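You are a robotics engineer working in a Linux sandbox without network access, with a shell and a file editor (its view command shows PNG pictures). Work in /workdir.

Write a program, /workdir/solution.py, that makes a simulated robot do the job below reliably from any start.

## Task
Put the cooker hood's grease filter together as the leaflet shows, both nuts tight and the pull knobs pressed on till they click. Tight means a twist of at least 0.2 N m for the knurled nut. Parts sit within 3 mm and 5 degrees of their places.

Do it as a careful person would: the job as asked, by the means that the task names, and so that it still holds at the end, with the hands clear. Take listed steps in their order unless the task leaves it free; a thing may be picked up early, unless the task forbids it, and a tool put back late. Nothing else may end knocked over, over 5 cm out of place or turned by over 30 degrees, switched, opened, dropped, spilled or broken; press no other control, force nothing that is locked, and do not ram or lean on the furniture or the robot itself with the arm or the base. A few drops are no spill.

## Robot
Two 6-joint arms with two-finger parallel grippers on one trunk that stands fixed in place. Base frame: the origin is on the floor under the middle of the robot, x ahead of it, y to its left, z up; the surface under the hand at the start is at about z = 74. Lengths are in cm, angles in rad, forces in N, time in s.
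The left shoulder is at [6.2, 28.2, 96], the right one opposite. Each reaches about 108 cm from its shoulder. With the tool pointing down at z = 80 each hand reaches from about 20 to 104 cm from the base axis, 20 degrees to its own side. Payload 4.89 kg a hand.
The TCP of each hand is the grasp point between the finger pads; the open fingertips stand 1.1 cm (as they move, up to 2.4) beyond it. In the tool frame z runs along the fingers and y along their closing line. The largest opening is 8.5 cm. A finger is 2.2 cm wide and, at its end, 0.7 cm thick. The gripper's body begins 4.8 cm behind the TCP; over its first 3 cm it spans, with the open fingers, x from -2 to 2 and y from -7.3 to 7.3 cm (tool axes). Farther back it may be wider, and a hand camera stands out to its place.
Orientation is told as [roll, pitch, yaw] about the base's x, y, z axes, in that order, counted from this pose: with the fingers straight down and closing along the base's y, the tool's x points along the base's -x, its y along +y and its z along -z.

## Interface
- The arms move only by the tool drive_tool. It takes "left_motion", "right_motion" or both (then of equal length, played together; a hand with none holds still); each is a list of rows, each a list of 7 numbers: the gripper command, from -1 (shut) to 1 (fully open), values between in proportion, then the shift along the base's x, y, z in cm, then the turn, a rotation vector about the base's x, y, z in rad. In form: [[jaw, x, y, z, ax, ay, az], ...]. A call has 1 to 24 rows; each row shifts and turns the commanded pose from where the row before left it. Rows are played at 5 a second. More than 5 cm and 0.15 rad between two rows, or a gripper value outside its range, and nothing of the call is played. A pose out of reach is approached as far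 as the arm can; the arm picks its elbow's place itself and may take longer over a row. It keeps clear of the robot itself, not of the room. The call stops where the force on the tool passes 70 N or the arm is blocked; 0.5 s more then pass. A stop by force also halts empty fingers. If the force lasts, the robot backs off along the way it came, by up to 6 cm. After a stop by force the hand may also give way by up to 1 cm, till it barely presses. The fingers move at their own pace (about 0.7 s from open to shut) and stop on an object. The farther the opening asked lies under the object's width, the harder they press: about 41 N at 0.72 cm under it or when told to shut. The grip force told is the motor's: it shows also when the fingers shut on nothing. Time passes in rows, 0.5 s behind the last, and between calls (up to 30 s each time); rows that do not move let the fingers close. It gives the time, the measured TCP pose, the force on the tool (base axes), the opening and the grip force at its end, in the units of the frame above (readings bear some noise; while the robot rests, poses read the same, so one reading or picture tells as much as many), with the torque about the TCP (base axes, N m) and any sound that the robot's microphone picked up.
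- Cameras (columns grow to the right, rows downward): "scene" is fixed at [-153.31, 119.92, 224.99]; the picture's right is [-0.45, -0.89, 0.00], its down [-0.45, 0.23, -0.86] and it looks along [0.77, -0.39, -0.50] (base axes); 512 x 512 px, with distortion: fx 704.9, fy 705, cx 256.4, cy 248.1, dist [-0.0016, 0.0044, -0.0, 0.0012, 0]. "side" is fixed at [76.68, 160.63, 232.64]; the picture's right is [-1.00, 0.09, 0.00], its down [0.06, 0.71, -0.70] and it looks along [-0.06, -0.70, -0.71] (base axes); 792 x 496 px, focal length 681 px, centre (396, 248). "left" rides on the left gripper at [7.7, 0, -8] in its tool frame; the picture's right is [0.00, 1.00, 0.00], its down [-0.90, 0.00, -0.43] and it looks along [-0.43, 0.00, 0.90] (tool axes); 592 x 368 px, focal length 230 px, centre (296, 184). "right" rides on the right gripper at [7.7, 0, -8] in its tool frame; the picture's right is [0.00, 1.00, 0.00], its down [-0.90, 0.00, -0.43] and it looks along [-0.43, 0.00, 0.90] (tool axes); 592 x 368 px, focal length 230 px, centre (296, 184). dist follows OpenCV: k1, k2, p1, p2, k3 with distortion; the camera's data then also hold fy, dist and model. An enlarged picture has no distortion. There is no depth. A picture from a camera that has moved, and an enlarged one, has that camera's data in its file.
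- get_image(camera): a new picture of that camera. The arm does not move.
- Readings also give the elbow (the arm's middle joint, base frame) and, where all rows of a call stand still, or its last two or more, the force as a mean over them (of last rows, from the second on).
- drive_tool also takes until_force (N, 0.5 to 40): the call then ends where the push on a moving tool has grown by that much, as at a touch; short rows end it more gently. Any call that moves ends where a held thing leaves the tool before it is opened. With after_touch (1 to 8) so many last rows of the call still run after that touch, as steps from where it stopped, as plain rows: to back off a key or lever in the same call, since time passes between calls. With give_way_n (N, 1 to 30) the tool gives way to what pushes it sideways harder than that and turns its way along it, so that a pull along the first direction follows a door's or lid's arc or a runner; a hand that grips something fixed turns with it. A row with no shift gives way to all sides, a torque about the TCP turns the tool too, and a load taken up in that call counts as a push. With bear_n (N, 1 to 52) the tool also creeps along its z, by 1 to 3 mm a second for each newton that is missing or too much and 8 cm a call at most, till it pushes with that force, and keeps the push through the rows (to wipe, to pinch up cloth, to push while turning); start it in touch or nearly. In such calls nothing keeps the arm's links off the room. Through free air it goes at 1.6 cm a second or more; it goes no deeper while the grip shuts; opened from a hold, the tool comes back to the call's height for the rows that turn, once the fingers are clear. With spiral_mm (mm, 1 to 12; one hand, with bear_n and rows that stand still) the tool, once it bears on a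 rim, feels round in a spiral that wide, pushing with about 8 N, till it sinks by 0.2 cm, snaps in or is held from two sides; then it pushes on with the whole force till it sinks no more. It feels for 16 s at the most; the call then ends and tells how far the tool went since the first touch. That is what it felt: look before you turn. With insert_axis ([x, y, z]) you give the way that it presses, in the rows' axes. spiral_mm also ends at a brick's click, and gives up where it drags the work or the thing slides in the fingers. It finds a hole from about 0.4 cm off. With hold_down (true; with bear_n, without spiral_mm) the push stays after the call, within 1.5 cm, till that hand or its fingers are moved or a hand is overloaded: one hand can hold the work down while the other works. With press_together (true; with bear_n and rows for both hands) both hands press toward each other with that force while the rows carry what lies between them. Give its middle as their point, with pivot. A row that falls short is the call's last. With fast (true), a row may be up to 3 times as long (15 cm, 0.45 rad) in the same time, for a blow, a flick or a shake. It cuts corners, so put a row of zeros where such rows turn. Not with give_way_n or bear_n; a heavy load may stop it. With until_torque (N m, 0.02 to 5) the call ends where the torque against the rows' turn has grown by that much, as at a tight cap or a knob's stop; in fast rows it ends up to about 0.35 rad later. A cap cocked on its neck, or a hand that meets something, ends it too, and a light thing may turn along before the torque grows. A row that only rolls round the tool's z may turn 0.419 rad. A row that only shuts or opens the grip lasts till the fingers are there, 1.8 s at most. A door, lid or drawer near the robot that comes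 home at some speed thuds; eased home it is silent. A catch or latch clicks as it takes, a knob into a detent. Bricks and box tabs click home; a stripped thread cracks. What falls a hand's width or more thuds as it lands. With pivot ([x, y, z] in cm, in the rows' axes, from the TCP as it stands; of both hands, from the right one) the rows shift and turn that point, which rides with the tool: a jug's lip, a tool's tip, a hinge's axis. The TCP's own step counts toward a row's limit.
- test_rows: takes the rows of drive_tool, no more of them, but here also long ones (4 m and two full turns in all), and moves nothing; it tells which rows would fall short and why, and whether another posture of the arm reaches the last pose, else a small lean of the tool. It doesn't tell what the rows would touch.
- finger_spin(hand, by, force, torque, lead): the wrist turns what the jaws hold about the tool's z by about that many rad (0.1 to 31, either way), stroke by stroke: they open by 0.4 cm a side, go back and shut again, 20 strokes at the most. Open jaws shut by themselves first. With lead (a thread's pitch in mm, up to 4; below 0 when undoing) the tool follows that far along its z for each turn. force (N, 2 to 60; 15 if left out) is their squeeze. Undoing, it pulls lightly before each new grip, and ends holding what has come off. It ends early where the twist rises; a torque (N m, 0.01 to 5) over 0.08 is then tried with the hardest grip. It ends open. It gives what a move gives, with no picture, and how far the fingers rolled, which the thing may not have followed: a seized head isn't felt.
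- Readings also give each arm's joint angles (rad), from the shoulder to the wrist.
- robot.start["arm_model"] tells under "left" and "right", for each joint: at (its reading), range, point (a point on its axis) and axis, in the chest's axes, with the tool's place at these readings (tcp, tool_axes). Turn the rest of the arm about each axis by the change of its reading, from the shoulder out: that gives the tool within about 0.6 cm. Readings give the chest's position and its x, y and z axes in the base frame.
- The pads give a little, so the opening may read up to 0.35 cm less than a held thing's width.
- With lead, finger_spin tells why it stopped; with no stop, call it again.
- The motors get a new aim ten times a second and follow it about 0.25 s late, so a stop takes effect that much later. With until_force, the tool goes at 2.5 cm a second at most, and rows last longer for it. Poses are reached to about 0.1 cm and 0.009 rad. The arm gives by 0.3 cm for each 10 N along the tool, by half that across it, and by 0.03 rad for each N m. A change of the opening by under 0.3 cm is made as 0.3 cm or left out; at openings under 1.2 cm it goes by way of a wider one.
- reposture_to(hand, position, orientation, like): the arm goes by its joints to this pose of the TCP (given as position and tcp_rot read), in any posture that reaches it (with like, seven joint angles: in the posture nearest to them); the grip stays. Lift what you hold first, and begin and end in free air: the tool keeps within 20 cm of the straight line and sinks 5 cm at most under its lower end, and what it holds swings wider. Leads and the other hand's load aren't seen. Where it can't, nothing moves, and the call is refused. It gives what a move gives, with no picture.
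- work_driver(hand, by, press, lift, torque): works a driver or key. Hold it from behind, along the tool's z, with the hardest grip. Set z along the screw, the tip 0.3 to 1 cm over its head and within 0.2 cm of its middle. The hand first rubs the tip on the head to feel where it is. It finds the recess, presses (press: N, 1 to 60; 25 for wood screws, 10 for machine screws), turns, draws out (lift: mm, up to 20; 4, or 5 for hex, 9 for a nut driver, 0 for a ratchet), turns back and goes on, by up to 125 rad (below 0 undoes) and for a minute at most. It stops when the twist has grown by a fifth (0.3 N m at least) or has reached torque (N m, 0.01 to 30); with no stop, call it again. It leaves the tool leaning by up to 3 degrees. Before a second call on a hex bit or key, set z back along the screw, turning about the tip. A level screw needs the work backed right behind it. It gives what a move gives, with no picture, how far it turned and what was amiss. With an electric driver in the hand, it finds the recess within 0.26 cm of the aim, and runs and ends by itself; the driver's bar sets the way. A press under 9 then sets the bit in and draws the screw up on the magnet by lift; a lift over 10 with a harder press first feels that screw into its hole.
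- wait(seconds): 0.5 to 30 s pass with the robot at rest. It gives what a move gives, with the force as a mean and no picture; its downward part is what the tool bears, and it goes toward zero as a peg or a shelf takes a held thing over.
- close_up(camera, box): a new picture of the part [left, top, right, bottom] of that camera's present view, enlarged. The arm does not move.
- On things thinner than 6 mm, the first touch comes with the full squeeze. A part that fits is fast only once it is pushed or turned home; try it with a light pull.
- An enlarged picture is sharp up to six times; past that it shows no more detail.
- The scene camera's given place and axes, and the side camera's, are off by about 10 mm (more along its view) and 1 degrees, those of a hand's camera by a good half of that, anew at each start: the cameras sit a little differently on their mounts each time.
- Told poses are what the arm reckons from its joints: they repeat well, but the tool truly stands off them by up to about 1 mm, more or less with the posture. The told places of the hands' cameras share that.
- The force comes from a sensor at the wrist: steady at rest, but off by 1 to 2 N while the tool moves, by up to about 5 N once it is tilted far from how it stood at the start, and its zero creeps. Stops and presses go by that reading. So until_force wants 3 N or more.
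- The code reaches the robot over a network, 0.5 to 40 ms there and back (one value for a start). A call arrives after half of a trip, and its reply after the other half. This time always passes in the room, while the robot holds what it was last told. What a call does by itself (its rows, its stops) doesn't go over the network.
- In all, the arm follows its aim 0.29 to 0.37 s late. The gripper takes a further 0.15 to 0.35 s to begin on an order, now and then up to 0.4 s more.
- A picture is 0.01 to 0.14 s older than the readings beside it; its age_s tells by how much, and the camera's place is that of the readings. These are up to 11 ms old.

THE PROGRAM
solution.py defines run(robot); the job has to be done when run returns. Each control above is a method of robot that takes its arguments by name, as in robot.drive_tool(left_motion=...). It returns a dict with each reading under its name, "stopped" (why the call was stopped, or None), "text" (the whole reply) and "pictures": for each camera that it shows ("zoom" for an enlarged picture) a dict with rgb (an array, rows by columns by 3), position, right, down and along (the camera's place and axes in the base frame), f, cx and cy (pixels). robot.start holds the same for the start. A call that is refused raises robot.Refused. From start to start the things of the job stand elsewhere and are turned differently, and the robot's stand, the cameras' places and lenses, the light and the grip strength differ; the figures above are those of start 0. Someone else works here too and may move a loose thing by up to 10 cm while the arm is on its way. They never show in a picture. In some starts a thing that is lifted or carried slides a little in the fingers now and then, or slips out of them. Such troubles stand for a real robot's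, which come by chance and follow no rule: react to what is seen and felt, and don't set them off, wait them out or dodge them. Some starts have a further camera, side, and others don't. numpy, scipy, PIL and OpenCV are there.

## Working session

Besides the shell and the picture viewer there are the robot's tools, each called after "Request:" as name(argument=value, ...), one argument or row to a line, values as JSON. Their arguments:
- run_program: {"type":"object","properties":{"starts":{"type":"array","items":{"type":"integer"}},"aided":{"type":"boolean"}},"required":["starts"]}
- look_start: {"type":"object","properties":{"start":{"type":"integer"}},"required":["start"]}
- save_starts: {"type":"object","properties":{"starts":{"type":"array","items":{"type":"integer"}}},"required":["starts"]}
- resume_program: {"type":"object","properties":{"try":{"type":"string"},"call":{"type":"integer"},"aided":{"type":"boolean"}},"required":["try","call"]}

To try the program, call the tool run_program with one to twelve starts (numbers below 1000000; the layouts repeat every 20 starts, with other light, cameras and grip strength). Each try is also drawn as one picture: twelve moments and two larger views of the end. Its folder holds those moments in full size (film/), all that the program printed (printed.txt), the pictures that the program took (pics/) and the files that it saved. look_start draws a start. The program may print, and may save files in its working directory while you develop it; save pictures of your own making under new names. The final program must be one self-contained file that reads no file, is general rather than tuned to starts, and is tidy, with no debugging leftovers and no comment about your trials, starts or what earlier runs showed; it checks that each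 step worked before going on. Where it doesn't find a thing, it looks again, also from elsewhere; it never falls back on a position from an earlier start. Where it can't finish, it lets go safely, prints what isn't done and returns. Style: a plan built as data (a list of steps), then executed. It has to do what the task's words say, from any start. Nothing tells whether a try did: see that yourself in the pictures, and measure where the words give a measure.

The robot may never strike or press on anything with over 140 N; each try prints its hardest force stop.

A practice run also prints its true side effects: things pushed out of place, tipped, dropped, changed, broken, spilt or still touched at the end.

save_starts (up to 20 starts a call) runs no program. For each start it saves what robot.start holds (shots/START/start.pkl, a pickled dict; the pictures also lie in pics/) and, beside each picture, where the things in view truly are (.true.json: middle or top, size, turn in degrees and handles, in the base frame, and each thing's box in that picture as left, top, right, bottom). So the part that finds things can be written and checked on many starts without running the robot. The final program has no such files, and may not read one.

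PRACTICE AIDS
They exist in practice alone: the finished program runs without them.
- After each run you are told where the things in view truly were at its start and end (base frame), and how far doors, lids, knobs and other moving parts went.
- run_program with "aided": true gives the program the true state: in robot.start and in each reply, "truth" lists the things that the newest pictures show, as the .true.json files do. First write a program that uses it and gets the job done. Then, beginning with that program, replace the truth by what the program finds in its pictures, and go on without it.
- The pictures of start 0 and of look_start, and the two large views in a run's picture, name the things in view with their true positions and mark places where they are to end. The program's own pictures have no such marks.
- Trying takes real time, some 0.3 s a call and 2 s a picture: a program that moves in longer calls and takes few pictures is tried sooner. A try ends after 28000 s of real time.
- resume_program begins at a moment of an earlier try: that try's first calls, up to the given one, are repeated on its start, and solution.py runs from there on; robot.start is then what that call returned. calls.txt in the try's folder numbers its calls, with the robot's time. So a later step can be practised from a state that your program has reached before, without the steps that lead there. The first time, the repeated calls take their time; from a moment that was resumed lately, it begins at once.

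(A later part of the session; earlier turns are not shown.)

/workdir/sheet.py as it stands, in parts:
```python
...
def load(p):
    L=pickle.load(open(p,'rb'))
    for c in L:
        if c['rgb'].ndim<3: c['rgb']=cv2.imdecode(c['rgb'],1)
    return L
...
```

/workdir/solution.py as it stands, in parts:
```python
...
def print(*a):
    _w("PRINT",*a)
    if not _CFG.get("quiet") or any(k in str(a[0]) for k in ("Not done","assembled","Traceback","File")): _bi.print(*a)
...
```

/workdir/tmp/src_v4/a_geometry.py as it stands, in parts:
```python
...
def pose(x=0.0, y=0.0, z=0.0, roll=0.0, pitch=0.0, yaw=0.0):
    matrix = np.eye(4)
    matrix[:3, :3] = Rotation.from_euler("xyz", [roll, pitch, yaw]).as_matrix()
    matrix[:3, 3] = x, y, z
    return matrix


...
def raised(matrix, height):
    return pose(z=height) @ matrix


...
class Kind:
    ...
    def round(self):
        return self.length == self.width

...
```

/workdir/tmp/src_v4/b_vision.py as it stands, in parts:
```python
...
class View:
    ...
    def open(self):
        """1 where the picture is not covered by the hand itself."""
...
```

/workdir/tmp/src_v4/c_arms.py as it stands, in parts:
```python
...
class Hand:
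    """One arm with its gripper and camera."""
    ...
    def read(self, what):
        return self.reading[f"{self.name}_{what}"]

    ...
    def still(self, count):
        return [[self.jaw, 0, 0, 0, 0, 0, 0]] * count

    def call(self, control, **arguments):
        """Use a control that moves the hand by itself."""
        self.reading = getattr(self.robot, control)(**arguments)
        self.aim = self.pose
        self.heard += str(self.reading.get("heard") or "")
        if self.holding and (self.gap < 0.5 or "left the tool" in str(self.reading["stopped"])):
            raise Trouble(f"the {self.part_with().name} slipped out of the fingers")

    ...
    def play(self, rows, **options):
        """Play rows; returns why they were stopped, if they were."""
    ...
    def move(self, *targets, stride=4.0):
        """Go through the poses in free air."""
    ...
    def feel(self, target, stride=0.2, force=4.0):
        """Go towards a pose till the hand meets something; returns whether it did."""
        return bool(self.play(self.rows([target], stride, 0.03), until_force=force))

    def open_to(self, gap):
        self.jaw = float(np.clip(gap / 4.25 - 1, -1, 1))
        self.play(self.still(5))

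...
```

Request:
run_program(
  starts=[0,1,4,5,8,10,11,14],
)

```text
start 0: the program ran to its end; ended at 2090 s after 1243 calls; force stops 0; side effects: none; picture: runs/021_start0/film.png
truly, at the start (base frame, cm): filter frame middle [72.6, 5.0, 76.4], turned -90.0 degrees; grease trough middle [62.2, 24.6, 74.7], turned -97.0 degrees; grease trough middle [54.8, 37.7, 74.7], turned 12.0 degrees; grease trough middle [66.0, 42.6, 74.7], turned 129.0 degrees; grease trough middle [79.8, 24.4, 74.7], turned -89.0 degrees; grease trough middle [81.4, 35.2, 74.7], turned -87.0 degrees; grease trough middle [66.1, 54.6, 74.7], turned -109.0 degrees; baffle middle [70.5, -20.7, 74.7], turned -169.0 degrees; baffle middle [71.9, -41.9, 74.7], turned -32.0 degrees; baffle middle [62.5, -30.1, 74.7], turned 174.0 degrees; baffle middle [85.6, -8.0, 74.7], turned 170.0 degrees; baffle middle [82.2, -29.1, 74.7], turned -10.0 degrees; clamp bar middle [58.4, -4.9, 75.0], turned -89.0 degrees; knurled nut middle [92.6, -12.1, 74.7], turned 148.0 degrees; pull knob middle [86.3, 17.0, 75.4], turned -85.0 degrees; knurled nut middle [89.0, -37.4, 74.7], turned -46.0 degrees
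truly, at the end (base frame, cm): filter frame middle [72.7, 5.3, 76.4], turned -91.0 degrees; grease trough middle [72.7, 11.4, 75.1], turned -91.0 degrees; grease trough middle [72.6, 3.4, 75.1], turned 89.0 degrees; grease trough middle [72.7, -0.7, 75.1], turned 89.0 degrees; grease trough middle [72.8, 15.4, 75.1], turned -91.0 degrees; grease trough middle [72.8, 7.4, 75.1], turned -91.0 degrees; grease trough middle [72.5, -4.7, 75.1], turned -91.0 degrees; baffle middle [72.7, 1.3, 75.8], turned -90.0 degrees; baffle middle [72.8, 13.3, 75.8], turned -91.0 degrees; baffle middle [72.7, 9.3, 75.8], turned 89.0 degrees; baffle middle [72.7, -2.7, 75.8], turned 89.0 degrees; baffle middle [72.6, 5.3, 75.8], turned -91.0 degrees; clamp bar middle [72.7, 5.3, 77.5], turned 89.0 degrees; knurled nut middle [72.8, 18.8, 78.3], turned 50.0 degrees; pull knob middle [72.7, -0.7, 78.9], turned -86.0 degrees; knurled nut middle [72.5, -8.2, 78.1], turned 62.0 degrees
The filter is assembled.

start 1: the program ran to its end; ended at 2251 s after 1357 calls; force stops 0; side effects: none; picture: runs/021_start1/film.png
truly, at the start (base frame, cm): filter frame middle [67.1, 0.1, 76.4], turned -93.0 degrees; grease trough middle [51.4, 20.7, 74.7], turned 80.0 degrees; grease trough middle [65.1, 27.2, 74.7], turned -90.0 degrees; grease trough middle [51.7, 38.3, 74.7], turned 86.0 degrees; grease trough middle [70.6, 20.6, 74.7], turned -87.0 degrees; grease trough middle [70.1, 54.1, 74.7], turned -69.0 degrees; grease trough middle [68.2, 40.5, 74.7], turned 158.0 degrees; baffle middle [46.9, -14.0, 74.7], turned 3.0 degrees; baffle middle [56.2, -27.8, 74.7], turned -92.0 degrees; baffle middle [49.7, -41.9, 74.7], turned 7.0 degrees; baffle middle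 [71.1, -20.8, 74.7], turned -96.0 degrees; baffle middle [73.2, -34.1, 74.7], turned 130.0 degrees; clamp bar middle [54.3, 1.9, 75.0], turned -91.0 degrees; knurled nut middle [62.5, -34.0, 74.7], turned -80.0 degrees; pull knob middle [80.5, 33.4, 75.4], turned -17.0 degrees; knurled nut middle [54.0, -20.3, 74.7], turned -30.0 degrees
truly, at the end (base frame, cm): filter frame middle [67.2, 0.4, 76.4], turned -94.0 degrees; grease trough middle [67.7, 6.4, 75.1], turned 86.0 degrees; grease trough middle [67.4, 2.4, 75.1], turned -94.0 degrees; grease trough middle [66.9, -5.6, 75.1], turned 86.0 degrees; grease trough middle [67.9, 10.4, 75.1], turned -94.0 degrees; grease trough middle [66.6, -9.7, 75.1], turned -94.0 degrees; grease trough middle [67.1, -1.6, 75.1], turned 86.0 degrees; baffle middle [66.9, -3.7, 75.8], turned 86.0 degrees; baffle middle [67.2, 0.4, 75.8], turned -94.0 degrees; baffle middle [67.7, 8.4, 75.8], turned 86.0 degrees; baffle middle [66.7, -7.5, 75.8], turned -94.0 degrees; baffle middle [67.5, 4.4, 75.8], turned 87.0 degrees; clamp bar middle [67.3, 0.3, 77.5], turned -94.0 degrees; knurled nut middle [68.1, 13.9, 78.3], turned -87.0 degrees; pull knob middle [66.9, -5.7, 78.9], turned -158.0 degrees; knurled nut middle [66.4, -13.1, 78.1], turned 23.0 degrees
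The filter is assembled.

start 4: the program ran to its end; ended at 2050 s after 1299 calls; force stops 0; side effects: none; picture: runs/021_start4/film.png
truly, at the start (base frame, cm): filter frame middle [61.7, -5.8, 76.4], turned -98.0 degrees; grease trough middle [53.9, 17.4, 74.7], turned -84.0 degrees; grease trough middle [49.8, 23.9, 74.7], turned -98.0 degrees; grease trough middle [54.7, 33.3, 74.7], turned 85.0 degrees; grease trough middle [72.8, 36.4, 74.7], turned 180.0 degrees; grease trough middle [76.6, 24.0, 74.7], turned 104.0 degrees; grease trough middle [73.3, 15.2, 74.7], turned 90.0 degrees; baffle middle [49.0, -25.3, 74.7], turned -88.0 degrees; baffle middle [55.6, -44.8, 74.7], turned 164.0 degrees; baffle middle [45.9, -45.6, 74.7], turned 16.0 degrees; baffle middle [67.4, -25.5, 74.7], turned -83.0 degrees; baffle middle [67.9, -32.2, 74.7], turned -99.0 degrees; clamp bar middle [45.0, -3.0, 75.0], turned -84.0 degrees; knurled nut middle [62.4, -42.2, 74.7], turned 96.0 degrees; pull knob middle [42.3, 33.2, 75.4], turned -4.0 degrees; knurled nut middle [81.4, -35.0, 74.7], turned -112.0 degrees
truly, at the end (base frame, cm): filter frame middle [61.7, -5.4, 76.4], turned -99.0 degrees; grease trough middle [62.6, 0.5, 75.1], turned -99.0 degrees; grease trough middle [62.0, -3.4, 75.1], turned -98.0 degrees; grease trough middle [60.9, -11.4, 75.1], turned 82.0 degrees; grease trough middle [60.2, -15.4, 75.1], turned -98.0 degrees; grease trough middle [61.5, -7.4, 75.1], turned 82.0 degrees; grease trough middle [63.2, 4.5, 75.1], turned 82.0 degrees; baffle middle [61.0, -9.4, 75.8], turned -98.0 degrees; baffle middle [62.3, -1.5, 75.8], turned -98.0 degrees; baffle middle [62.9, 2.5, 75.8], turned 82.0 degrees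; baffle middle [60.6, -13.3, 75.8], turned -99.0 degrees; baffle middle [61.7, -5.5, 75.8], turned -99.0 degrees; clamp bar middle [61.7, -5.5, 77.5], turned -99.0 degrees; knurled nut middle [63.7, 7.9, 78.3], turned 56.0 degrees; pull knob middle [60.8, -11.5, 78.9], turned -13.0 degrees; knurled nut middle [59.7, -18.8, 78.1], turned -105.0 degrees
The filter is assembled.

start 5: the program ran to its end; ended at 1833 s after 1107 calls; force stops 0; side effects: none; picture: runs/021_start5/film.png
truly, at the start (base frame, cm): filter frame middle [69.1, 12.6, 76.4], turned 87.0 degrees; grease trough middle [56.0, 31.8, 74.7], turned 93.0 degrees; grease trough middle [58.9, 37.1, 74.7], turned -95.0 degrees; grease trough middle [56.5, 49.0, 74.7], turned 53.0 degrees; grease trough middle [73.5, 31.0, 74.7], turned -90.0 degrees; grease trough middle [83.5, 38.8, 74.7], turned -121.0 degrees; grease trough middle [84.4, 50.7, 74.7], turned 104.0 degrees; baffle middle [55.5, -11.0, 74.7], turned -90.0 degrees; baffle middle [53.9, -18.4, 74.7], turned 68.0 degrees; baffle middle [54.6, -33.4, 74.7], turned -99.0 degrees; baffle middle [75.6, -13.7, 74.7], turned -101.0 degrees; baffle middle [67.5, -28.1, 74.7], turned 166.0 degrees; clamp bar middle [49.6, 6.6, 75.0], turned 79.0 degrees; knurled nut middle [82.6, -28.3, 74.7], turned 102.0 degrees; pull knob middle [60.3, 60.9, 75.4], turned 73.0 degrees; knurled nut middle [81.2, -6.0, 74.7], turned 36.0 degrees
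truly, at the end (base frame, cm): filter frame middle [69.1, 12.5, 76.4], turned 87.0 degrees; grease trough middle [69.5, 18.6, 75.1], turned 87.0 degrees; grease trough middle [69.3, 14.5, 75.1], turned -93.0 degrees; grease trough middle [68.9, 6.6, 75.1], turned 87.0 degrees; grease trough middle [69.7, 22.5, 75.1], turned -93.0 degrees; grease trough middle [69.0, 10.6, 75.1], turned -93.0 degrees; grease trough middle [68.6, 2.6, 75.1], turned 87.0 degrees; baffle middle [68.7, 4.6, 75.8], turned -93.0 degrees; baffle middle [69.1, 12.5, 75.8], turned 87.0 degrees; baffle middle [69.6, 20.6, 75.8], turned -93.0 degrees; baffle middle [69.0, 8.6, 75.8], turned -93.0 degrees; baffle middle [69.4, 16.5, 75.8], turned 87.0 degrees; clamp bar middle [69.2, 12.5, 77.5], turned -93.0 degrees; knurled nut middle [69.9, 26.0, 78.3], turned 39.0 degrees; pull knob middle [69.6, 18.4, 78.9], turned 70.0 degrees; knurled nut middle [68.4, -0.9, 78.1], turned 147.0 degrees
The filter is assembled.

start 8: the program ran to its end; ended at 1824 s after 1113 calls; force stops 0; side effects: none; picture: runs/021_start8/film.png
truly, at the start (base frame, cm): filter frame middle [67.2, -5.4, 76.4], turned -92.0 degrees; grease trough middle [47.5, -1.4, 74.7], turned 17.0 degrees; grease trough middle [53.0, 14.4, 74.7], turned -93.0 degrees; grease trough middle [65.2, 26.8, 74.7], turned 28.0 degrees; grease trough middle [77.9, 15.7, 74.7], turned 88.0 degrees; grease trough middle [87.4, 28.6, 74.7], turned -137.0 degrees; grease trough middle [63.2, 41.7, 74.7], turned -64.0 degrees; baffle middle [63.6, -28.5, 74.7], turned -95.0 degrees; baffle middle [52.4, -34.0, 74.7], turned 87.0 degrees; baffle middle [55.4, -40.3, 74.7], turned -88.0 degrees; baffle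 middle [79.8, -25.4, 74.7], turned 2.0 degrees; baffle middle [54.7, -50.0, 74.7], turned 113.0 degrees; clamp bar middle [53.5, -5.0, 75.0], turned -90.0 degrees; knurled nut middle [91.5, -38.1, 74.7], turned -92.0 degrees; pull knob middle [73.6, 29.0, 75.4], turned -137.0 degrees; knurled nut middle [74.1, -39.5, 74.7], turned 76.0 degrees
truly, at the end (base frame, cm): filter frame middle [67.2, -5.3, 76.4], turned -93.0 degrees; grease trough middle [67.6, 4.7, 75.1], turned 88.0 degrees; grease trough middle [67.2, -3.3, 75.1], turned -93.0 degrees; grease trough middle [67.1, -7.2, 75.1], turned 87.0 degrees; grease trough middle [67.5, 0.7, 75.1], turned 87.0 degrees; grease trough middle [67.0, -11.2, 75.1], turned -93.0 degrees; grease trough middle [66.7, -15.4, 75.1], turned -93.0 degrees; baffle middle [66.9, -13.3, 75.8], turned -93.0 degrees; baffle middle [67.1, -5.4, 75.8], turned 87.0 degrees; baffle middle [67.3, -1.3, 75.8], turned 88.0 degrees; baffle middle [67.1, -9.3, 75.8], turned 87.0 degrees; baffle middle [67.6, 2.7, 75.8], turned 87.0 degrees; clamp bar middle [67.3, -5.3, 77.5], turned -93.0 degrees; knurled nut middle [67.8, 8.2, 78.3], turned 177.0 degrees; pull knob middle [67.0, -11.3, 78.9], turned -140.0 degrees; knurled nut middle [66.5, -18.8, 78.1], turned -177.0 degrees
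The filter is assembled.

start 10: the program ran to its end; ended at 1725 s after 1013 calls; force stops 0; side effects: none; picture: runs/021_start10/film.png
truly, at the start (base frame, cm): filter frame middle [72.9, -8.3, 76.4], turned -87.0 degrees; grease trough middle [70.5, 27.9, 74.7], turned -109.0 degrees; grease trough middle [52.6, -9.2, 74.7], turned 178.0 degrees; grease trough middle [59.5, 40.9, 74.7], turned 161.0 degrees; grease trough middle [79.6, 11.4, 74.7], turned -98.0 degrees; grease trough middle [58.8, 14.3, 74.7], turned 125.0 degrees; grease trough middle [89.3, 28.3, 74.7], turned 151.0 degrees; baffle middle [59.8, -29.7, 74.7], turned -72.0 degrees; baffle middle [60.7, -37.5, 74.7], turned -87.0 degrees; baffle middle [60.4, -43.4, 74.7], turned -94.0 degrees; baffle middle [77.6, -28.6, 74.7], turned -78.0 degrees; baffle middle [76.0, -42.2, 74.7], turned -8.0 degrees; clamp bar middle [57.8, -8.0, 75.0], turned -88.0 degrees; knurled nut middle [82.5, -42.7, 74.7], turned 148.0 degrees; pull knob middle [59.6, 26.2, 75.4], turned 27.0 degrees; knurled nut middle [74.8, -58.0, 74.7], turned 23.0 degrees
truly, at the end (base frame, cm): filter frame middle [72.9, -8.2, 76.4], turned -87.0 degrees; grease trough middle [73.0, -10.1, 75.1], turned -87.0 degrees; grease trough middle [72.3, 1.8, 75.1], turned 93.0 degrees; grease trough middle [73.3, -18.1, 75.1], turned 93.0 degrees; grease trough middle [72.6, -2.1, 75.1], turned -87.0 degrees; grease trough middle [72.8, -6.1, 75.1], turned 93.0 degrees; grease trough middle [73.2, -14.1, 75.1], turned 93.0 degrees; baffle middle [73.0, -12.2, 75.8], turned -87.0 degrees; baffle middle [72.8, -8.2, 75.8], turned -87.0 degrees; baffle middle [72.5, -0.2, 75.8], turned 93.0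 degrees; baffle middle [73.3, -16.2, 75.8], turned -87.0 degrees; baffle middle [72.7, -4.1, 75.8], turned -87.0 degrees; clamp bar middle [73.0, -8.1, 77.5], turned 93.0 degrees; knurled nut middle [73.6, -21.6, 78.1], turned -101.0 degrees; pull knob middle [72.7, -2.1, 78.9], turned 31.0 degrees; knurled nut middle [72.2, 5.3, 78.3], turned -50.0 degrees
The filter is assembled.

start 11: the program ran to its end; ended at 2213 s after 1332 calls; force stops 0; side effects: none; picture: runs/021_start11/film.png
truly, at the start (base frame, cm): filter frame middle [68.9, 6.6, 76.4], turned -98.0 degrees; grease trough middle [54.0, 28.0, 74.7], turned 94.0 degrees; grease trough middle [59.8, 39.2, 74.7], turned 150.0 degrees; grease trough middle [48.8, 48.2, 74.7], turned -167.0 degrees; grease trough middle [82.6, 34.3, 74.7], turned 90.0 degrees; grease trough middle [68.6, 55.3, 74.7], turned -109.0 degrees; grease trough middle [84.6, 46.1, 74.7], turned 164.0 degrees; baffle middle [55.3, -14.7, 74.7], turned -87.0 degrees; baffle middle [65.8, -43.3, 74.7], turned -75.0 degrees; baffle middle [57.0, -31.1, 74.7], turned -96.0 degrees; baffle middle [76.6, -20.3, 74.7], turned -70.0 degrees; baffle middle [56.1, -24.0, 74.7], turned 76.0 degrees; clamp bar middle [55.2, 7.5, 75.0], turned -89.0 degrees; knurled nut middle [75.4, -35.6, 74.7], turned 22.0 degrees; pull knob middle [67.9, 27.3, 75.4], turned 53.0 degrees; knurled nut middle [77.9, -30.0, 74.7], turned 173.0 degrees
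truly, at the end (base frame, cm): filter frame middle [68.9, 6.8, 76.4], turned -98.0 degrees; grease trough middle [70.4, 16.7, 75.1], turned 82.0 degrees; grease trough middle [69.2, 8.8, 75.1], turned 82.0 degrees; grease trough middle [68.0, 0.9, 75.1], turned -98.0 degrees; grease trough middle [69.8, 12.7, 75.1], turned 81.0 degrees; grease trough middle [67.5, -3.2, 75.1], turned -98.0 degrees; grease trough middle [68.6, 4.7, 75.1], turned 82.0 degrees; baffle middle [67.8, -1.2, 75.8], turned -98.0 degrees; baffle middle [70.1, 14.7, 75.8], turned -98.0 degrees; baffle middle [69.6, 10.6, 75.8], turned -98.0 degrees; baffle middle [68.4, 2.7, 75.8], turned -98.0 degrees; baffle middle [68.9, 6.7, 75.8], turned -98.0 degrees; clamp bar middle [69.0, 6.7, 77.5], turned 82.0 degrees; knurled nut middle [70.9, 20.1, 78.3], turned -59.0 degrees; pull knob middle [68.1, 0.7, 78.9], turned 45.0 degrees; knurled nut middle [66.9, -6.6, 78.1], turned -87.0 degrees
The filter is assembled.

start 14: the program ran to its end; ended at 1546 s after 854 calls; force stops 0; side effects: none; picture: runs/021_start14/film.png
truly, at the start (base frame, cm): filter frame middle [61.4, -4.5, 76.4], turned -88.0 degrees; grease trough middle [73.9, -0.4, 74.7], turned 4.0 degrees; grease trough middle [52.3, 22.2, 74.7], turned -95.0 degrees; grease trough middle [55.6, 40.3, 74.7], turned 91.0 degrees; grease trough middle [79.6, -4.1, 74.7], turned -180.0 degrees; grease trough middle [72.5, 15.9, 74.7], turned -83.0 degrees; grease trough middle [68.7, 23.4, 74.7], turned -94.0 degrees; baffle middle [52.3, -46.4, 74.7], turned 82.0 degrees; baffle middle [53.2, -32.6, 74.7], turned -77.0 degrees; baffle middle [53.0, -39.1, 74.7], turned -91.0 degrees; baffle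 middle [78.6, -24.1, 74.7], turned 82.0 degrees; baffle middle [74.8, -45.8, 74.7], turned -155.0 degrees; clamp bar middle [45.7, -7.5, 75.0], turned 85.0 degrees; knurled nut middle [74.7, -14.1, 74.7], turned -47.0 degrees; pull knob middle [50.9, 33.0, 75.4], turned -85.0 degrees; knurled nut middle [56.9, -25.4, 74.7], turned -168.0 degrees
truly, at the end (base frame, cm): filter frame middle [61.4, -4.0, 76.4], turned -89.0 degrees; grease trough middle [61.6, -9.9, 75.1], turned 91.0 degrees; grease trough middle [61.4, -2.0, 75.1], turned -89.0 degrees; grease trough middle [61.7, -14.0, 75.1], turned 92.0 degrees; grease trough middle [61.2, 6.0, 75.1], turned -89.0 degrees; grease trough middle [61.3, 2.0, 75.1], turned -89.0 degrees; grease trough middle [61.5, -6.0, 75.1], turned -89.0 degrees; baffle middle [61.4, -0.1, 75.8], turned 91.0 degrees; baffle middle [61.6, -8.0, 75.8], turned -89.0 degrees; baffle middle [61.5, -4.0, 75.8], turned -89.0 degrees; baffle middle [61.7, -12.1, 75.8], turned 91.0 degrees; baffle middle [61.3, 4.0, 75.8], turned -89.0 degrees; clamp bar middle [61.6, -4.1, 77.5], turned 91.0 degrees; knurled nut middle [61.8, -17.5, 78.1], turned 62.0 degrees; pull knob middle [61.4, 1.9, 79.0], turned -86.0 degrees; knurled nut middle [61.1, 9.5, 78.3], turned 140.0 degrees
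The filter is assembled.
```

```bash
cd /workdir; for s in 0 1 4 5 8 10 11 14; do echo "== $s snaps $(grep -c snap runs/021_start$s/dev.txt)"; grep -E "^(PRINT|STRAY|DROP)" runs/021_start$s/dev.txt | grep -v "slipped out" | sed -E 's/pinpoint //; s/ views [0-9]+s//; s/ at \[[^]]*\] \[?(\[[^]]*\])?.*/ \1/; s/DROP mode ([0-9]).*/D\1/' | cut -c1-100 | tr '\n' ';' | sed 's/;D/\nD/g'; echo; done
```

```text
== 0 snaps 2
D0;STRAY#0 trough 6 [63.66, 17.66, 75.82, 0.07, -0.26, -0.29] [0.248, 0.612];STRAY#1 trough 6 [55.49, 18.45, 74.01, -0.01, 0.0, 1.58] [0.271, 0.67]
D4;STRAY#2 baffle 6 [78.78, -8.15, 77.21, 3.04, -0.2, 0.91] [0.192, 0.5];STRAY#3 baffle 6 [59.32, 19.01, 75.38, 3.14, -0.0, 1.73] [0.231, 0.662];STRAY#4 baffle 6 [57.69, 23.2, 73.93, -0.04, 0.0, -1.86] [0.264, 0.685]
D1;STRAY#5 bar 6 [72.59, 9.13, 77.81, 0.0, 0.11, -1.59] [0.321, 0.603];STRAY#6 bar 6 [55.57, 1.06, 73.94, -0.0, -0.0, -1.57] [0.391, 0.622];STRAY#7 nut 6 [60.48, 0.91, 73.99, -0.01, -0.0, 1.02] [0.21, 0.778]
D0;STRAY#8 knob 6 [69.65, 4.72, 79.28, -3.14, -0.0, -0.27] [0.244, 0.544];STRAY#9 knob 6 [57.91, 15.8, 74.83, 1.25, -0.13, 3.13] [0.155, 0.568];STRAY#10 knob 6 [60.52, -13.96, 74.11, -0.0, -0.0, -1.71] [0.262, 0.636];PRINT The filter is assembled.;
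== 1 snaps 2
D4;STRAY#0 trough 6 [63.68, 3.21, 75.48, -0.0, -0.22, 2.98] [0.279, 0.631];STRAY#1 trough 6 [51.41, 25.94, 73.98, 0.0, -0.0, -1.57] [0.282, 0.66]
D4;STRAY#2 baffle 6 [60.32, -6.21, 76.57, 0.0, -0.0, -2.89] [0.159, 0.478];STRAY#3 baffle 6 [51.36, 26.12, 73.94, -0.04, -0.0, -1.57] [0.269, 0.702]
D1;STRAY#4 bar 6 [66.75, -3.88, 78.0, 0.01, -0.11, -1.62] [0.285, 0.599];STRAY#5 bar 6 [51.4, 1.05, 73.95, 0.0, -0.0, 1.57] [0.393, 0.663]
D1;STRAY#6 nut 6 [62.31, -13.04, 74.51, -0.02, -0.01, 1.84] [0.191, 0.717];STRAY#7 nut 6 [62.22, -15.0, 74.11, 0.02, 0.01, -2.44] [0.196, 0.713];STRAY#8 nut 6 [56.44, 16.09, 73.98, 0.01, -0.01, -1.03] [0.203, 0.758]
D4;STRAY#9 nut 6 [61.93, -22.11, 74.13, -0.0, 0.02, -3.05] [0.194, 0.75]
D0;STRAY#10 knob 6 [58.16, -9.35, 76.94, 1.46, -0.39, 1.26] [0.112, 0.516];STRAY#11 knob 6 [55.18, 18.75, 74.87, 1.24, 0.25, 1.63] [0.224, 0.629];STRAY#12 knob 6 [56.52, 18.49, 73.98, -0.0, 0.0, -2.98] [0.284, 0.667];PRINT The filter is assembled.;
== 4 snaps 2
D1;STRAY#0 trough 6 [58.92, 0.32, 76.56, -1.55, 0.17, 0.01] [0.208, 0.552];STRAY#1 trough 6 [61.8, 17.9, 73.99, 0.02, -0.0, -2.26] [0.3, 0.604]
D1;STRAY#2 trough 6 [57.11, -7.31, 75.78, 0.01, -0.23, 2.95] [0.269, 0.696];STRAY#3 trough 6 [51.52, 13.45, 73.97, 0.02, -0.0, -1.57] [0.261, 0.629]
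D0;STRAY#4 trough 6 [72.11, 36.61, 74.01, 0.01, -0.0, -1.56] [0.298, 0.628];PRINT baffle at -4: the fingers met something on the way to the baffle;STRAY#5 baffle 6 [56.3, -23.1, 74.1, 0.03, 0.0, -3.1] [0.229, 0.681]
D4;STRAY#6 baffle 6 [64.49, -25.27, 75.54, -3.14, 0.0, 0.55] [0.229, 0.667];PRINT baffle at +4: the right hand does not reach so far;STRAY#7 baffle 6 [53.88, 13.92, 73.99, 0.01, 0.0, -0.32] [0.218, 0.621]
D2;STRAY#8 bar 6 [61.74, -5.52, 76.61, 0.0, 0.0, -1.71] [0.273, 0.584]
D0;STRAY#9 nut 6 [62.38, -42.29, 74.13, 0.0, 0.01, -2.79] [0.192, 0.706];PRINT The filter is assembled.;
== 5 snaps 2
PRINT trough at -2: the trough is not where it was;STRAY#0 trough 6 [90.2, 37.98, 74.01, 0.0, 0.0, 2.6] [0.303, 0.623]
D2;STRAY#1 trough 6 [66.47, 2.26, 75.05, -0.02, -0.15, -3.13] [0.238, 0.603];STRAY#2 trough 6 [56.48, 23.61, 74.05, -0.01, -0.0, 1.57] [0.283, 0.65]
D0;STRAY#3 baffle 6 [74.94, -15.49, 74.03, 0.02, -0.0, 2.98] [0.23, 0.675]
D3;STRAY#4 baffle 6 [69.36, 16.6, 75.09, -0.01, 0.0, -0.06] [0.089, 0.586]
D1;STRAY#5 bar 6 [68.84, 8.76, 77.86, -0.01, 0.11, 1.51] [0.316, 0.629];STRAY#6 bar 6 [51.54, 1.06, 73.98, 0.01, 0.0, -1.57] [0.381, 0.674];STRAY#7 nut 6 [56.6, 1.02, 74.0, -0.02, -0.01, 1.04] [0.198, 0.736];PRINT The filter is assembled.;
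== 8 snaps 2
D0;STRAY#0 baffle 6 [54.81, -26.15, 74.1, 0.04, 0.0, 2.96] [0.223, 0.592];PRINT baffle at +4: the baffle is not where it was;STRAY#1 baffle 6 [63.39, -43.28, 74.08, 0.03, 0.0, -3.1] [0.246, 0.643]
D0;STRAY#2 baffle 6 [63.54, -16.69, 77.63, -2.78, -0.05, -3.07] [0.133, 0.492];STRAY#3 baffle 6 [55.27, 16.54, 74.02, 0.04, 0.0, 2.11] [0.221, 0.633]
D1;STRAY#4 bar 6 [67.43, -1.54, 77.97, 0.01, 0.11, -1.62] [0.312, 0.55];STRAY#5 bar 6 [51.45, 1.04, 74.0, 0.01, 0.0, -1.57] [0.395, 0.628]
D0;STRAY#6 nut 6 [71.63, -12.95, 76.6, 0.04, -0.01, -1.02] [0.125, 0.589];STRAY#7 nut 6 [56.54, 11.05, 74.03, 0.01, -0.03, -0.6] [0.196, 0.644];PRINT The filter is assembled.;
== 10 snaps 2
D0;STRAY#0 trough 6 [88.14, 25.33, 73.98, 0.0, 0.0, -2.18] [0.308, 0.594]
D4;STRAY#1 baffle 6 [60.82, -36.16, 75.43, 3.13, -0.0, 3.07] [0.226, 0.587];STRAY#2 baffle 6 [63.54, -31.99, 73.99, 0.02, -0.0, 2.89] [0.236, 0.618]
D0;STRAY#3 bar 6 [65.84, -5.79, 76.47, -0.0, -0.0, 1.62] [0.244, 0.577];STRAY#4 bar 6 [55.49, 1.17, 73.97, 0.0, -0.0, 1.57] [0.373, 0.588]
D0;STRAY#5 nut 6 [82.46, -42.66, 73.98, 0.02, 0.0, -1.14] [0.183, 0.644];PRINT The filter is assembled.;
== 11 snaps 2
STRAY#0 trough 6 [53.8, 28.11, 74.05, 0.0, 0.0, -3.11] [0.315, 0.63]
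D0;STRAY#1 baffle 6 [61.88, -3.55, 75.63, -0.01, 0.13, -0.13] [0.111, 0.567];STRAY#2 baffle 6 [51.53, -11.71, 74.04, 0.04, -0.0, 1.57] [0.253, 0.699];STRAY#3 baffle 6 [50.09, -11.07, 74.05, -0.04, -0.0, -1.27] [0.239, 0.643]
D4;STRAY#4 baffle 6 [67.3, -48.84, 75.47, 3.14, 0.0, 0.24] [0.249, 0.633];STRAY#5 baffle 6 [58.84, -14.82, 74.08, -0.03, -0.0, -0.38] [0.232, 0.674];STRAY#6 baffle 6 [59.1, -13.98, 74.06, 0.02, 0.0, 2.77] [0.244, 0.671];STRAY#7 baffle 6 [61.65, -4.55, 77.58, -3.12, 0.05, -3.12] [0.111, 0.545];STRAY#8 baffle 6 [57.0, -15.64, 74.05, -0.03, -0.0, -0.46] [0.24, 0.701]
D2;STRAY#9 bar 6 [69.67, 10.59, 77.93, 0.01, 0.1, -1.72] [0.289, 0.582];STRAY#10 bar 6 [51.55, 0.92, 73.99, 0.0, -0.0, -1.57] [0.381, 0.613];PRINT The filter is assembled.;
== 14 snaps 2
D1;STRAY#0 trough 6 [58.07, 6.18, 75.12, 0.02, -0.16, 3.1] [0.283, 0.607];STRAY#1 trough 6 [56.56, 28.42, 73.98, 0.0, 0.0, 3.14] [0.298, 0.641]
D0;STRAY#2 trough 6 [66.89, 18.96, 73.98, 0.0, 0.0, 3.11] [0.302, 0.64]
D0;STRAY#3 knob 6 [65.27, 4.52, 76.59, 0.01, -0.01, 2.08] [0.244, 0.603];STRAY#4 knob 6 [51.45, 13.52, 73.99, -0.0, 0.0, 2.55] [0.258, 0.665];PRINT The filter is assembled.;
```

```bash
cd /workdir; grep -n "screw_tight" runs/019_start33/dev.txt | cut -c1-330 | head -20; tail -3 runs/019_start33/calls.txt | cut -c1-200; tail -4 runs/019_start33/dev.txt | cut -c1-200; grep -B1 -m1 "screw_tight" runs/019_start33/dev.txt | head -1 | cut -c1-200
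```

```text
416:404 t=642 screw_tight<perform<_dump<<lambda> r [74.85, -10.54, 80.7] [-0.004, -0.002, -2.326] gap 3.8 F [0.6, 0.4, -0.2] M [-0.05, 0.08, 0.01]  {'fingers rolled': 18.151, 'strokes': 7} 
417:405 t=707 screw_tight<perform<_dump<<lambda> r [74.84, -10.5, 80.51] [-0.005, -0.003, -2.326] gap 3.8 F [0.2, 0.5, -0.8] M [-0.07, 0.02, 0.0]  {'fingers rolled': 15.708, 'strokes': 6} 
418:406 t=756 screw_tight<perform<_dump<<lambda> r [74.83, -10.5, 80.38] [0.0, 0.016, -0.145] gap 3.8 F [0.4, -0.5, -0.9] M [0.07, 0.07, 0.0] the twist at the wrist rose to the torque asked for {'fingers rolled': 7.976, 'strokes': 5} 
419:407 t=758 play<open_to<release<screw_tight r [74.83, -10.5, 80.38] [0.0, 0.016, -0.145] gap 3.52 F [0.4, -0.3, -0.9] M [0.05, 0.06, 0.01]   
420:408 t=760 play<move<release<screw_tight r [74.9, -10.48, 84.92] [0.0, 0.016, -0.145] gap 3.52 F [0.1, -0.1, -1.0] M [0.01, 0.02, -0.01]   
421:409 t=762 play<open_to<check<screw_tight r [74.9, -10.48, 84.92] [0.0, 0.016, -0.145] gap 8.52 F [-0.1, -0.1, -1.0] M [0.01, -0.01, -0.01]   
422:410 t=764 play<move<check<screw_tight r [72.88, -10.79, 87.05] [0.002, 0.0, 0.119] gap 8.52 F [1.0, 0.6, -0.7] M [-0.09, 0.14, 0.0]   
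442:431 t=855 screw_tight<perform<_dump<<lambda> r [71.79, 16.32, 80.58] [-0.003, -0.002, -2.162] gap 3.8 F [-0.5, 0.1, -0.5] M [-0.02, -0.07, 0.0]  {'fingers rolled': 17.977, 'strokes': 7} 
443:432 t=916 screw_tight<perform<_dump<<lambda> r [71.82, 16.3, 80.46] [0.002, 0.016, 0.045] gap 3.76 F [0.2, -0.6, -0.7] M [0.08, 0.04, -0.01]  {'fingers rolled': 7.191, 'strokes': 6} 
444:433 t=969 screw_tight<perform<_dump<<lambda> r [71.81, 16.29, 80.29] [0.007, 0.024, 0.141] gap 3.92 F [0.2, -0.3, -0.5] M [0.05, 0.02, 0.0] the twist at the wrist rose to the torque asked for {'fingers rolled': 5.585, 'strokes': 7} 
445:434 t=970 play<open_to<release<screw_tight r [71.8, 16.29, 80.29] [0.007, 0.024, 0.141] gap 3.6 F [0.0, -0.3, -0.3] M [0.05, 0.01, 0.0]   
446:435 t=972 play<move<release<screw_tight r [71.92, 16.29, 84.77] [0.007, 0.024, 0.141] gap 3.6 F [0.5, 0.3, -0.7] M [-0.05, 0.07, 0.0]   
447:436 t=975 play<open_to<check<screw_tight r [71.92, 16.29, 84.77] [0.007, 0.024, 0.141] gap 8.52 F [0.6, 0.3, -0.8] M [-0.04, 0.08, -0.01]   
448:437 t=976 play<move<check<screw_tight r [69.75, 16.05, 87.12] [0.005, -0.002, 0.114] gap 8.52 F [0.2, 0.1, -1.2] M [-0.01, 0.03, 0.0]   
500 1078.8 s drive_tool
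501 1081.7 s drive_tool
502 1084.8 s drive_tool
500 t=1079 play<open_to<let_go<withdraw l [72.84, 8.72, 87.2] [0.0, -0.002, 0.114] gap 1.0 F [-0.5, 0.0, 0.0] M [0.01, -0.06, -0.01]   
501 t=1082 play<move<rise<park l [66.51, 11.83, 105.94] [0.0, -0.003, 0.114] gap 1.0 F [-0.2, -0.8, -0.1] M [0.12, -0.01, -0.01]   
502 t=1085 play<move<park<withdraw l [43.94, 48.02, 105.93] [0.0, -0.002, 0.002] gap 1.0 F [0.1, -0.5, 0.2] M [0.09, 0.02, 0.0]   
PRINT The filter is assembled.
403 t=574 play<feel<insert<perform r [74.93, -10.54, 80.97] [-0.002, 0.003, 0.111] gap 2.52 F [0.1, -0.4, 1.1] M [0.06, 0.05, -0.01] stopped in row 13 (right hand): the force on the tool changed by as
```

```bash
cd /workdir; cat src/a_geometry.py src/b_vision.py src/c_arms.py > solution.py; cat >> solution.py <<'EOF'


def run(robot):
    robot.start.setdefault("arm_model", {"right": {"point": [[6.0, -42.0, 0]]}})
    hand = Hand(robot, "right")
    for x, y in ((74.83, -10.50), (71.81, 16.29)):
        hand.open_to(4.2)
        hand.move(pose(x, y, 92, yaw=0.3))
        hand.feel(pose(x, y, 80.35, yaw=0.3), stride=0.4)
        hand.open_to(0)
        hand.play(hand.still(3))
        zero, out = hand.read("moment")[2], []
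        for _ in range(14):
            hand.play([[-1, 0, 0, 0, 0, 0, -0.0088]] + hand.still(3))
            twist = hand.read("moment")[2] - zero
            out.append((round(hand.read("tcp_rot")[2], 3), round(twist, 2)))
            if abs(twist) > 0.3:
                break
        print("nut", x, y, "gap", hand.gap, out)
        hand.open_to(4.2)
        hand.move(raised(hand.pose, 10))
    hand.move(pose(44, -48, 106))
EOF
```

```text
(no output)
```

Request:
resume_program(
  try="019_start33",
  call=502,
)

```text
start 33: the program ran to its end; ended at 1170 s after 45 calls; force stops 0; side effects: none; picture: runs/022_start33/film.png
truly, at the start (base frame, cm): filter frame middle [73.4, 2.5, 76.4], turned 97.0 degrees; grease trough middle [58.1, 24.6, 74.7], turned -70.0 degrees; grease trough middle [58.4, 32.9, 74.7], turned -78.0 degrees; grease trough middle [61.0, 39.0, 74.7], turned -90.0 degrees; grease trough middle [76.3, 26.9, 74.7], turned -101.0 degrees; grease trough middle [74.9, 50.1, 74.7], turned 81.0 degrees; grease trough middle [90.9, 39.8, 74.7], turned 162.0 degrees; baffle middle [93.4, -29.8, 74.7], turned 111.0 degrees; baffle middle [66.9, -42.2, 74.7], turned 105.0 degrees; baffle middle [64.1, -23.9, 74.7], turned -173.0 degrees; baffle middle [82.0, -17.5, 74.7], turned -90.0 degrees; baffle middle [79.5, -22.5, 74.7], turned -90.0 degrees; clamp bar middle [55.9, 2.9, 75.0], turned 97.0 degrees; knurled nut middle [53.4, -21.3, 74.7], turned 131.0 degrees; pull knob middle [61.0, 45.4, 75.4], turned -31.0 degrees; knurled nut middle [79.7, -37.0, 74.7], turned 167.0 degrees
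truly, at the end (base frame, cm): filter frame middle [73.3, 2.8, 76.4], turned 96.0 degrees; grease trough middle [72.6, 8.9, 75.1], turned -83.0 degrees; grease trough middle [73.1, 4.9, 75.1], turned -83.0 degrees; grease trough middle [73.6, 0.9, 75.1], turned -83.0 degrees; grease trough middle [72.2, 12.8, 75.1], turned -83.0 degrees; grease trough middle [74.4, -7.1, 75.1], turned 97.0 degrees; grease trough middle [74.1, -3.1, 75.1], turned 97.0 degrees; baffle middle [72.9, 6.8, 75.8], turned 97.0 degrees; baffle middle [72.4, 10.8, 75.8], turned 96.0 degrees; baffle middle [73.3, 2.8, 75.8], turned -84.0 degrees; baffle middle [74.3, -5.1, 75.8], turned -84.0 degrees; baffle middle [73.8, -1.1, 75.8], turned -84.0 degrees; clamp bar middle [73.4, 2.7, 77.5], turned 96.0 degrees; knurled nut middle [74.9, -10.6, 78.1], turned -113.0 degrees; pull knob middle [72.8, 8.7, 78.9], turned -25.0 degrees; knurled nut middle [71.8, 16.2, 78.2], turned 53.0 degrees
nut 74.83 -10.5 gap 2.6 [(0.3, -0.02), (0.295, 0.11), (0.288, 0.23), (0.279, 0.09), (0.269, 0.23), (0.26, 0.16), (0.251, 0.1), (0.243, 0.12), (0.236, 0.11), (0.224, 0.07), (0.213, -0.01), (0.204, 0.02), (0.196, 0.1), (0.185, 0.07)]
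nut 71.81 16.29 gap 2.52 [(0.286, 0.16), (0.279, 0.12), (0.272, 0.09), (0.262, 0.15), (0.254, 0.11), (0.248, 0.1), (0.239, 0.04), (0.228, 0.05), (0.222, 0.08), (0.209, 0.13), (0.204, 0.13), (0.197, 0.15), (0.187, 0.16), (0.178, 0.17)]
```

```bash
cd /workdir; cat > tmp/nuttest.py <<'EOF'


def run(robot):
    robot.start.setdefault("arm_model", {"right": {"point": [[6.0, -42.0, 0]]}})
    hand = Hand(robot, "right")
    for x, y in ((74.83, -10.50), (71.81, 16.29)):
        hand.open_to(4.2)
        hand.move(pose(x, y, 92, yaw=0.3))
        hand.feel(pose(x, y, 80.35, yaw=0.3), stride=0.4)
        for _ in range(2):
            hand.call("finger_spin", hand="right", by=6.0, lead=1.0, torque=TQ)
            text = hand.reading["text"]
            print("nut", x, y, [line for line in text.split("\n") if not line.startswith(("left", "right", "chest"))], hand.read("tcp_rot"))
        hand.open_to(4.2)
        hand.move(raised(hand.pose, 10))
    hand.move(pose(44, -48, 106))
EOF
cat src/a_geometry.py src/b_vision.py src/c_arms.py tmp/nuttest.py > solution.py; echo "TQ=0.25" >> solution.py
```

```text
(no output)
```

Request:
resume_program(
  try="019_start33",
  call=502,
)

```text
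start 33: the program ran to its end; ended at 1174 s after 17 calls; force stops 0; side effects: none; picture: runs/023_start33/film.png
truly, at the start (base frame, cm): filter frame middle [73.4, 2.5, 76.4], turned 97.0 degrees; grease trough middle [58.1, 24.6, 74.7], turned -70.0 degrees; grease trough middle [58.4, 32.9, 74.7], turned -78.0 degrees; grease trough middle [61.0, 39.0, 74.7], turned -90.0 degrees; grease trough middle [76.3, 26.9, 74.7], turned -101.0 degrees; grease trough middle [74.9, 50.1, 74.7], turned 81.0 degrees; grease trough middle [90.9, 39.8, 74.7], turned 162.0 degrees; baffle middle [93.4, -29.8, 74.7], turned 111.0 degrees; baffle middle [66.9, -42.2, 74.7], turned 105.0 degrees; baffle middle [64.1, -23.9, 74.7], turned -173.0 degrees; baffle middle [82.0, -17.5, 74.7], turned -90.0 degrees; baffle middle [79.5, -22.5, 74.7], turned -90.0 degrees; clamp bar middle [55.9, 2.9, 75.0], turned 97.0 degrees; knurled nut middle [53.4, -21.3, 74.7], turned 131.0 degrees; pull knob middle [61.0, 45.4, 75.4], turned -31.0 degrees; knurled nut middle [79.7, -37.0, 74.7], turned 167.0 degrees
truly, at the end (base frame, cm): filter frame middle [73.3, 2.9, 76.4], turned 97.0 degrees; grease trough middle [72.6, 8.9, 75.1], turned -83.0 degrees; grease trough middle [73.1, 4.9, 75.1], turned -83.0 degrees; grease trough middle [73.6, 1.0, 75.1], turned -83.0 degrees; grease trough middle [72.2, 12.9, 75.1], turned -83.0 degrees; grease trough middle [74.4, -7.0, 75.1], turned 97.0 degrees; grease trough middle [74.1, -3.0, 75.1], turned 97.0 degrees; baffle middle [72.9, 6.8, 75.8], turned 97.0 degrees; baffle middle [72.4, 10.9, 75.8], turned 97.0 degrees; baffle middle [73.3, 2.8, 75.8], turned -84.0 degrees; baffle middle [74.3, -5.0,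 75.8], turned -84.0 degrees; baffle middle [73.7, -1.1, 75.8], turned -84.0 degrees; clamp bar middle [73.4, 2.8, 77.5], turned 97.0 degrees; knurled nut middle [74.9, -10.5, 78.1], turned -113.0 degrees; pull knob middle [72.7, 8.7, 78.9], turned -25.0 degrees; knurled nut middle [71.8, 16.3, 78.2], turned 50.0 degrees
nut 74.83 -10.5 ['t: 1111.1', 'head pan, tilt: [0.023, 0.824]', 'fingers rolled: 0.0', 'strokes: 2', 'stopped: the twist at the wrist rose to the torque asked for'] [0.001, 0.002, 0.293]
nut 74.83 -10.5 ['t: 1124.0', 'head pan, tilt: [0.023, 0.824]', 'fingers rolled: 0.0', 'strokes: 2', 'stopped: the twist at the wrist rose to the torque asked for'] [0.002, 0.002, 0.289]
nut 71.81 16.29 ['t: 1153.1', 'head pan, tilt: [0.023, 0.824]', 'fingers rolled: 0.0', 'strokes: 2', 'stopped: the twist at the wrist rose to the torque asked for'] [0.0, 0.004, 0.145]
nut 71.81 16.29 ['t: 1166.3', 'head pan, tilt: [0.023, 0.824]', 'fingers rolled: 0.0', 'strokes: 2', 'stopped: the twist at the wrist rose to the torque asked for'] [0.0, 0.007, 0.098]
```

```bash
cd /workdir; cat src/a_geometry.py src/b_vision.py src/c_arms.py tmp/nuttest.py > solution.py; echo "TQ=0.6" >> solution.py
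```

```text
(no output)
```

Request:
resume_program(
  try="019_start33",
  call=502,
)

```text
start 33: the program ran to its end; ended at 1307 s after 17 calls; force stops 0; side effects: none; picture: runs/024_start33/film.png
truly, at the start (base frame, cm): filter frame middle [73.4, 2.5, 76.4], turned 97.0 degrees; grease trough middle [58.1, 24.6, 74.7], turned -70.0 degrees; grease trough middle [58.4, 32.9, 74.7], turned -78.0 degrees; grease trough middle [61.0, 39.0, 74.7], turned -90.0 degrees; grease trough middle [76.3, 26.9, 74.7], turned -101.0 degrees; grease trough middle [74.9, 50.1, 74.7], turned 81.0 degrees; grease trough middle [90.9, 39.8, 74.7], turned 162.0 degrees; baffle middle [93.4, -29.8, 74.7], turned 111.0 degrees; baffle middle [66.9, -42.2, 74.7], turned 105.0 degrees; baffle middle [64.1, -23.9, 74.7], turned -173.0 degrees; baffle middle [82.0, -17.5, 74.7], turned -90.0 degrees; baffle middle [79.5, -22.5, 74.7], turned -90.0 degrees; clamp bar middle [55.9, 2.9, 75.0], turned 97.0 degrees; knurled nut middle [53.4, -21.3, 74.7], turned 131.0 degrees; pull knob middle [61.0, 45.4, 75.4], turned -31.0 degrees; knurled nut middle [79.7, -37.0, 74.7], turned 167.0 degrees
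truly, at the end (base frame, cm): filter frame middle [73.4, 2.8, 76.4], turned 96.0 degrees; grease trough middle [72.7, 8.8, 75.1], turned -84.0 degrees; grease trough middle [73.2, 4.9, 75.1], turned -84.0 degrees; grease trough middle [73.7, 0.9, 75.1], turned -84.0 degrees; grease trough middle [72.3, 12.8, 75.1], turned -84.0 degrees; grease trough middle [74.4, -7.1, 75.1], turned 96.0 degrees; grease trough middle [74.1, -3.1, 75.1], turned 96.0 degrees; baffle middle [73.0, 6.8, 75.8], turned 97.0 degrees; baffle middle [72.5, 10.8, 75.8], turned 96.0 degrees; baffle middle [73.4, 2.8, 75.8], turned -84.0 degrees; baffle middle [74.3, -5.1, 75.8], turned -84.0 degrees; baffle middle [73.8, -1.1, 75.8], turned -84.0 degrees; clamp bar middle [73.5, 2.7, 77.5], turned 96.0 degrees; knurled nut middle [74.9, -10.6, 78.1], turned -113.0 degrees; pull knob middle [72.8, 8.7, 78.9], turned -25.0 degrees; knurled nut middle [71.9, 16.2, 78.2], turned -63.0 degrees
nut 74.83 -10.5 ['t: 1162.7', 'head pan, tilt: [0.023, 0.824]', 'fingers rolled: 6.004', 'strokes: 9'] [0.0, 0.004, 0.616]
nut 74.83 -10.5 ['t: 1203.5', 'head pan, tilt: [0.023, 0.824]', 'fingers rolled: 3.299', 'strokes: 5', 'stopped: the twist at the wrist rose to the torque asked for'] [0.002, -0.002, -0.302]
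nut 71.81 16.29 ['t: 1262.5', 'head pan, tilt: [0.023, 0.824]', 'fingers rolled: 6.004', 'strokes: 6'] [-0.007, -0.002, 0.58]
nut 71.81 16.29 ['t: 1299.0', 'head pan, tilt: [0.023, 0.824]', 'fingers rolled: 2.723', 'strokes: 5', 'stopped: it turns too hard, or the strokes slip, at about 0.53 N m'] [-0.002, 0.006, 0.553]
```

```bash
cd /workdir; cat src/a_geometry.py src/b_vision.py src/c_arms.py tmp/nuttest.py | sed 's/for _ in range(2):/for _ in range(1):/' > solution.py; echo "TQ=0.42" >> solution.py; cat > t16.py <<'EOF'
import glob,pickle,numpy as np
for d in sorted(glob.glob('runs/01[459]_start*')+glob.glob('runs/021_start*')):
    try: LOG=pickle.load(open(d+'/rec.pkl','rb'))[0]
    except Exception as e: continue
    g=max(max(r.get('left_grip_force',0),r.get('right_grip_force',0)) for n,k,r in LOG)
    sp=[(round(r['fingers rolled'],1),r['strokes'],'T' if r['stopped'] and 'asked' in r['stopped'] else r['stopped'] or '') for n,k,r in LOG if n=='finger_spin']
    if sp: print(d[5:],g,' '.join('%s/%s%s'%s for s in sp))
EOF
python3 t16.py
```

```text
014_start1 48.6 18.0/7 15.7/6 8.0/5T 17.8/7 8.3/6 4.9/4T
014_start4 37.6 18.0/7 15.7/6 10.3/6T 17.6/7 10.9/8 1.8/5it turns too hard, or the strokes slip, at about 0.32 N m 0.3/2T
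014_start5 41.4 17.8/7 15.7/6 8.5/5T 18.3/7 10.9/8 1.9/5T
014_start8 45.6 18.2/7 15.7/6 9.5/6T 17.8/7 7.9/6 4.7/5T
015_start11 44.5 17.8/7 15.7/6 8.1/5T 17.6/7 7.3/6 5.3/8T
015_start14 39.4 18.2/7 15.7/6 8.0/5T 17.8/7 10.4/8 2.3/4T
015_start16 44.5 18.2/7 15.7/6 8.5/5T 17.8/7 10.9/8 1.9/4T
015_start17 49.4 18.3/7 15.7/6 8.0/5T 18.7/7 7.4/6 5.3/8T
019_start22 46.5 18.2/7 15.7/6 8.0/5T 17.8/7 10.9/9 1.9/4T
019_start23 42.5 18.2/7 15.7/6 8.0/5T 17.8/7 7.4/6 5.3/8T
019_start26 45.5 18.0/7 15.7/6 8.0/5T 18.5/7 10.9/9 1.7/4T
019_start27 49.5 18.9/7 15.7/6 7.1/5T 18.5/7 10.4/9 2.2/4T
019_start29 39.5 17.8/7 15.7/6 8.4/5T 17.5/7 8.7/6 5.1/4T
019_start33 47.5 18.2/7 15.7/6 8.0/5T 18.0/7 7.2/6 5.6/7T
019_start37 44.4 18.3/7 15.7/6 8.0/5T 18.7/7 7.7/7 4.9/8T
019_start39 47.8 18.2/7 15.7/6 7.6/5T 17.8/7 10.9/7 1.7/4T
021_start0 41.5 18.0/7 15.7/6 8.1/5T 18.5/7 10.9/9 1.9/4T
021_start1 48.4 18.0/7 15.7/6 8.0/5T 17.8/7 10.7/7 1.8/4T
021_start10 46.7 18.3/7 15.7/6 7.6/5T 18.0/7 10.4/9 2.2/4T
021_start11 44.5 17.8/7 15.7/6 8.0/5T 17.6/7 7.3/6 5.3/8T
021_start14 39.7 18.2/7 15.7/6 8.0/5T 17.8/7 10.9/8 1.6/5T
021_start4 37.4 18.0/7 15.7/6 9.8/6T 17.6/7 10.9/7 2.1/4T
021_start5 41.6 17.8/7 15.7/6 8.2/5T 18.3/7 10.4/8 2.2/4T
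021_start8 45.4 18.2/7 15.7/6 8.0/5T 18.7/7 9.4/7 3.2/4T
```

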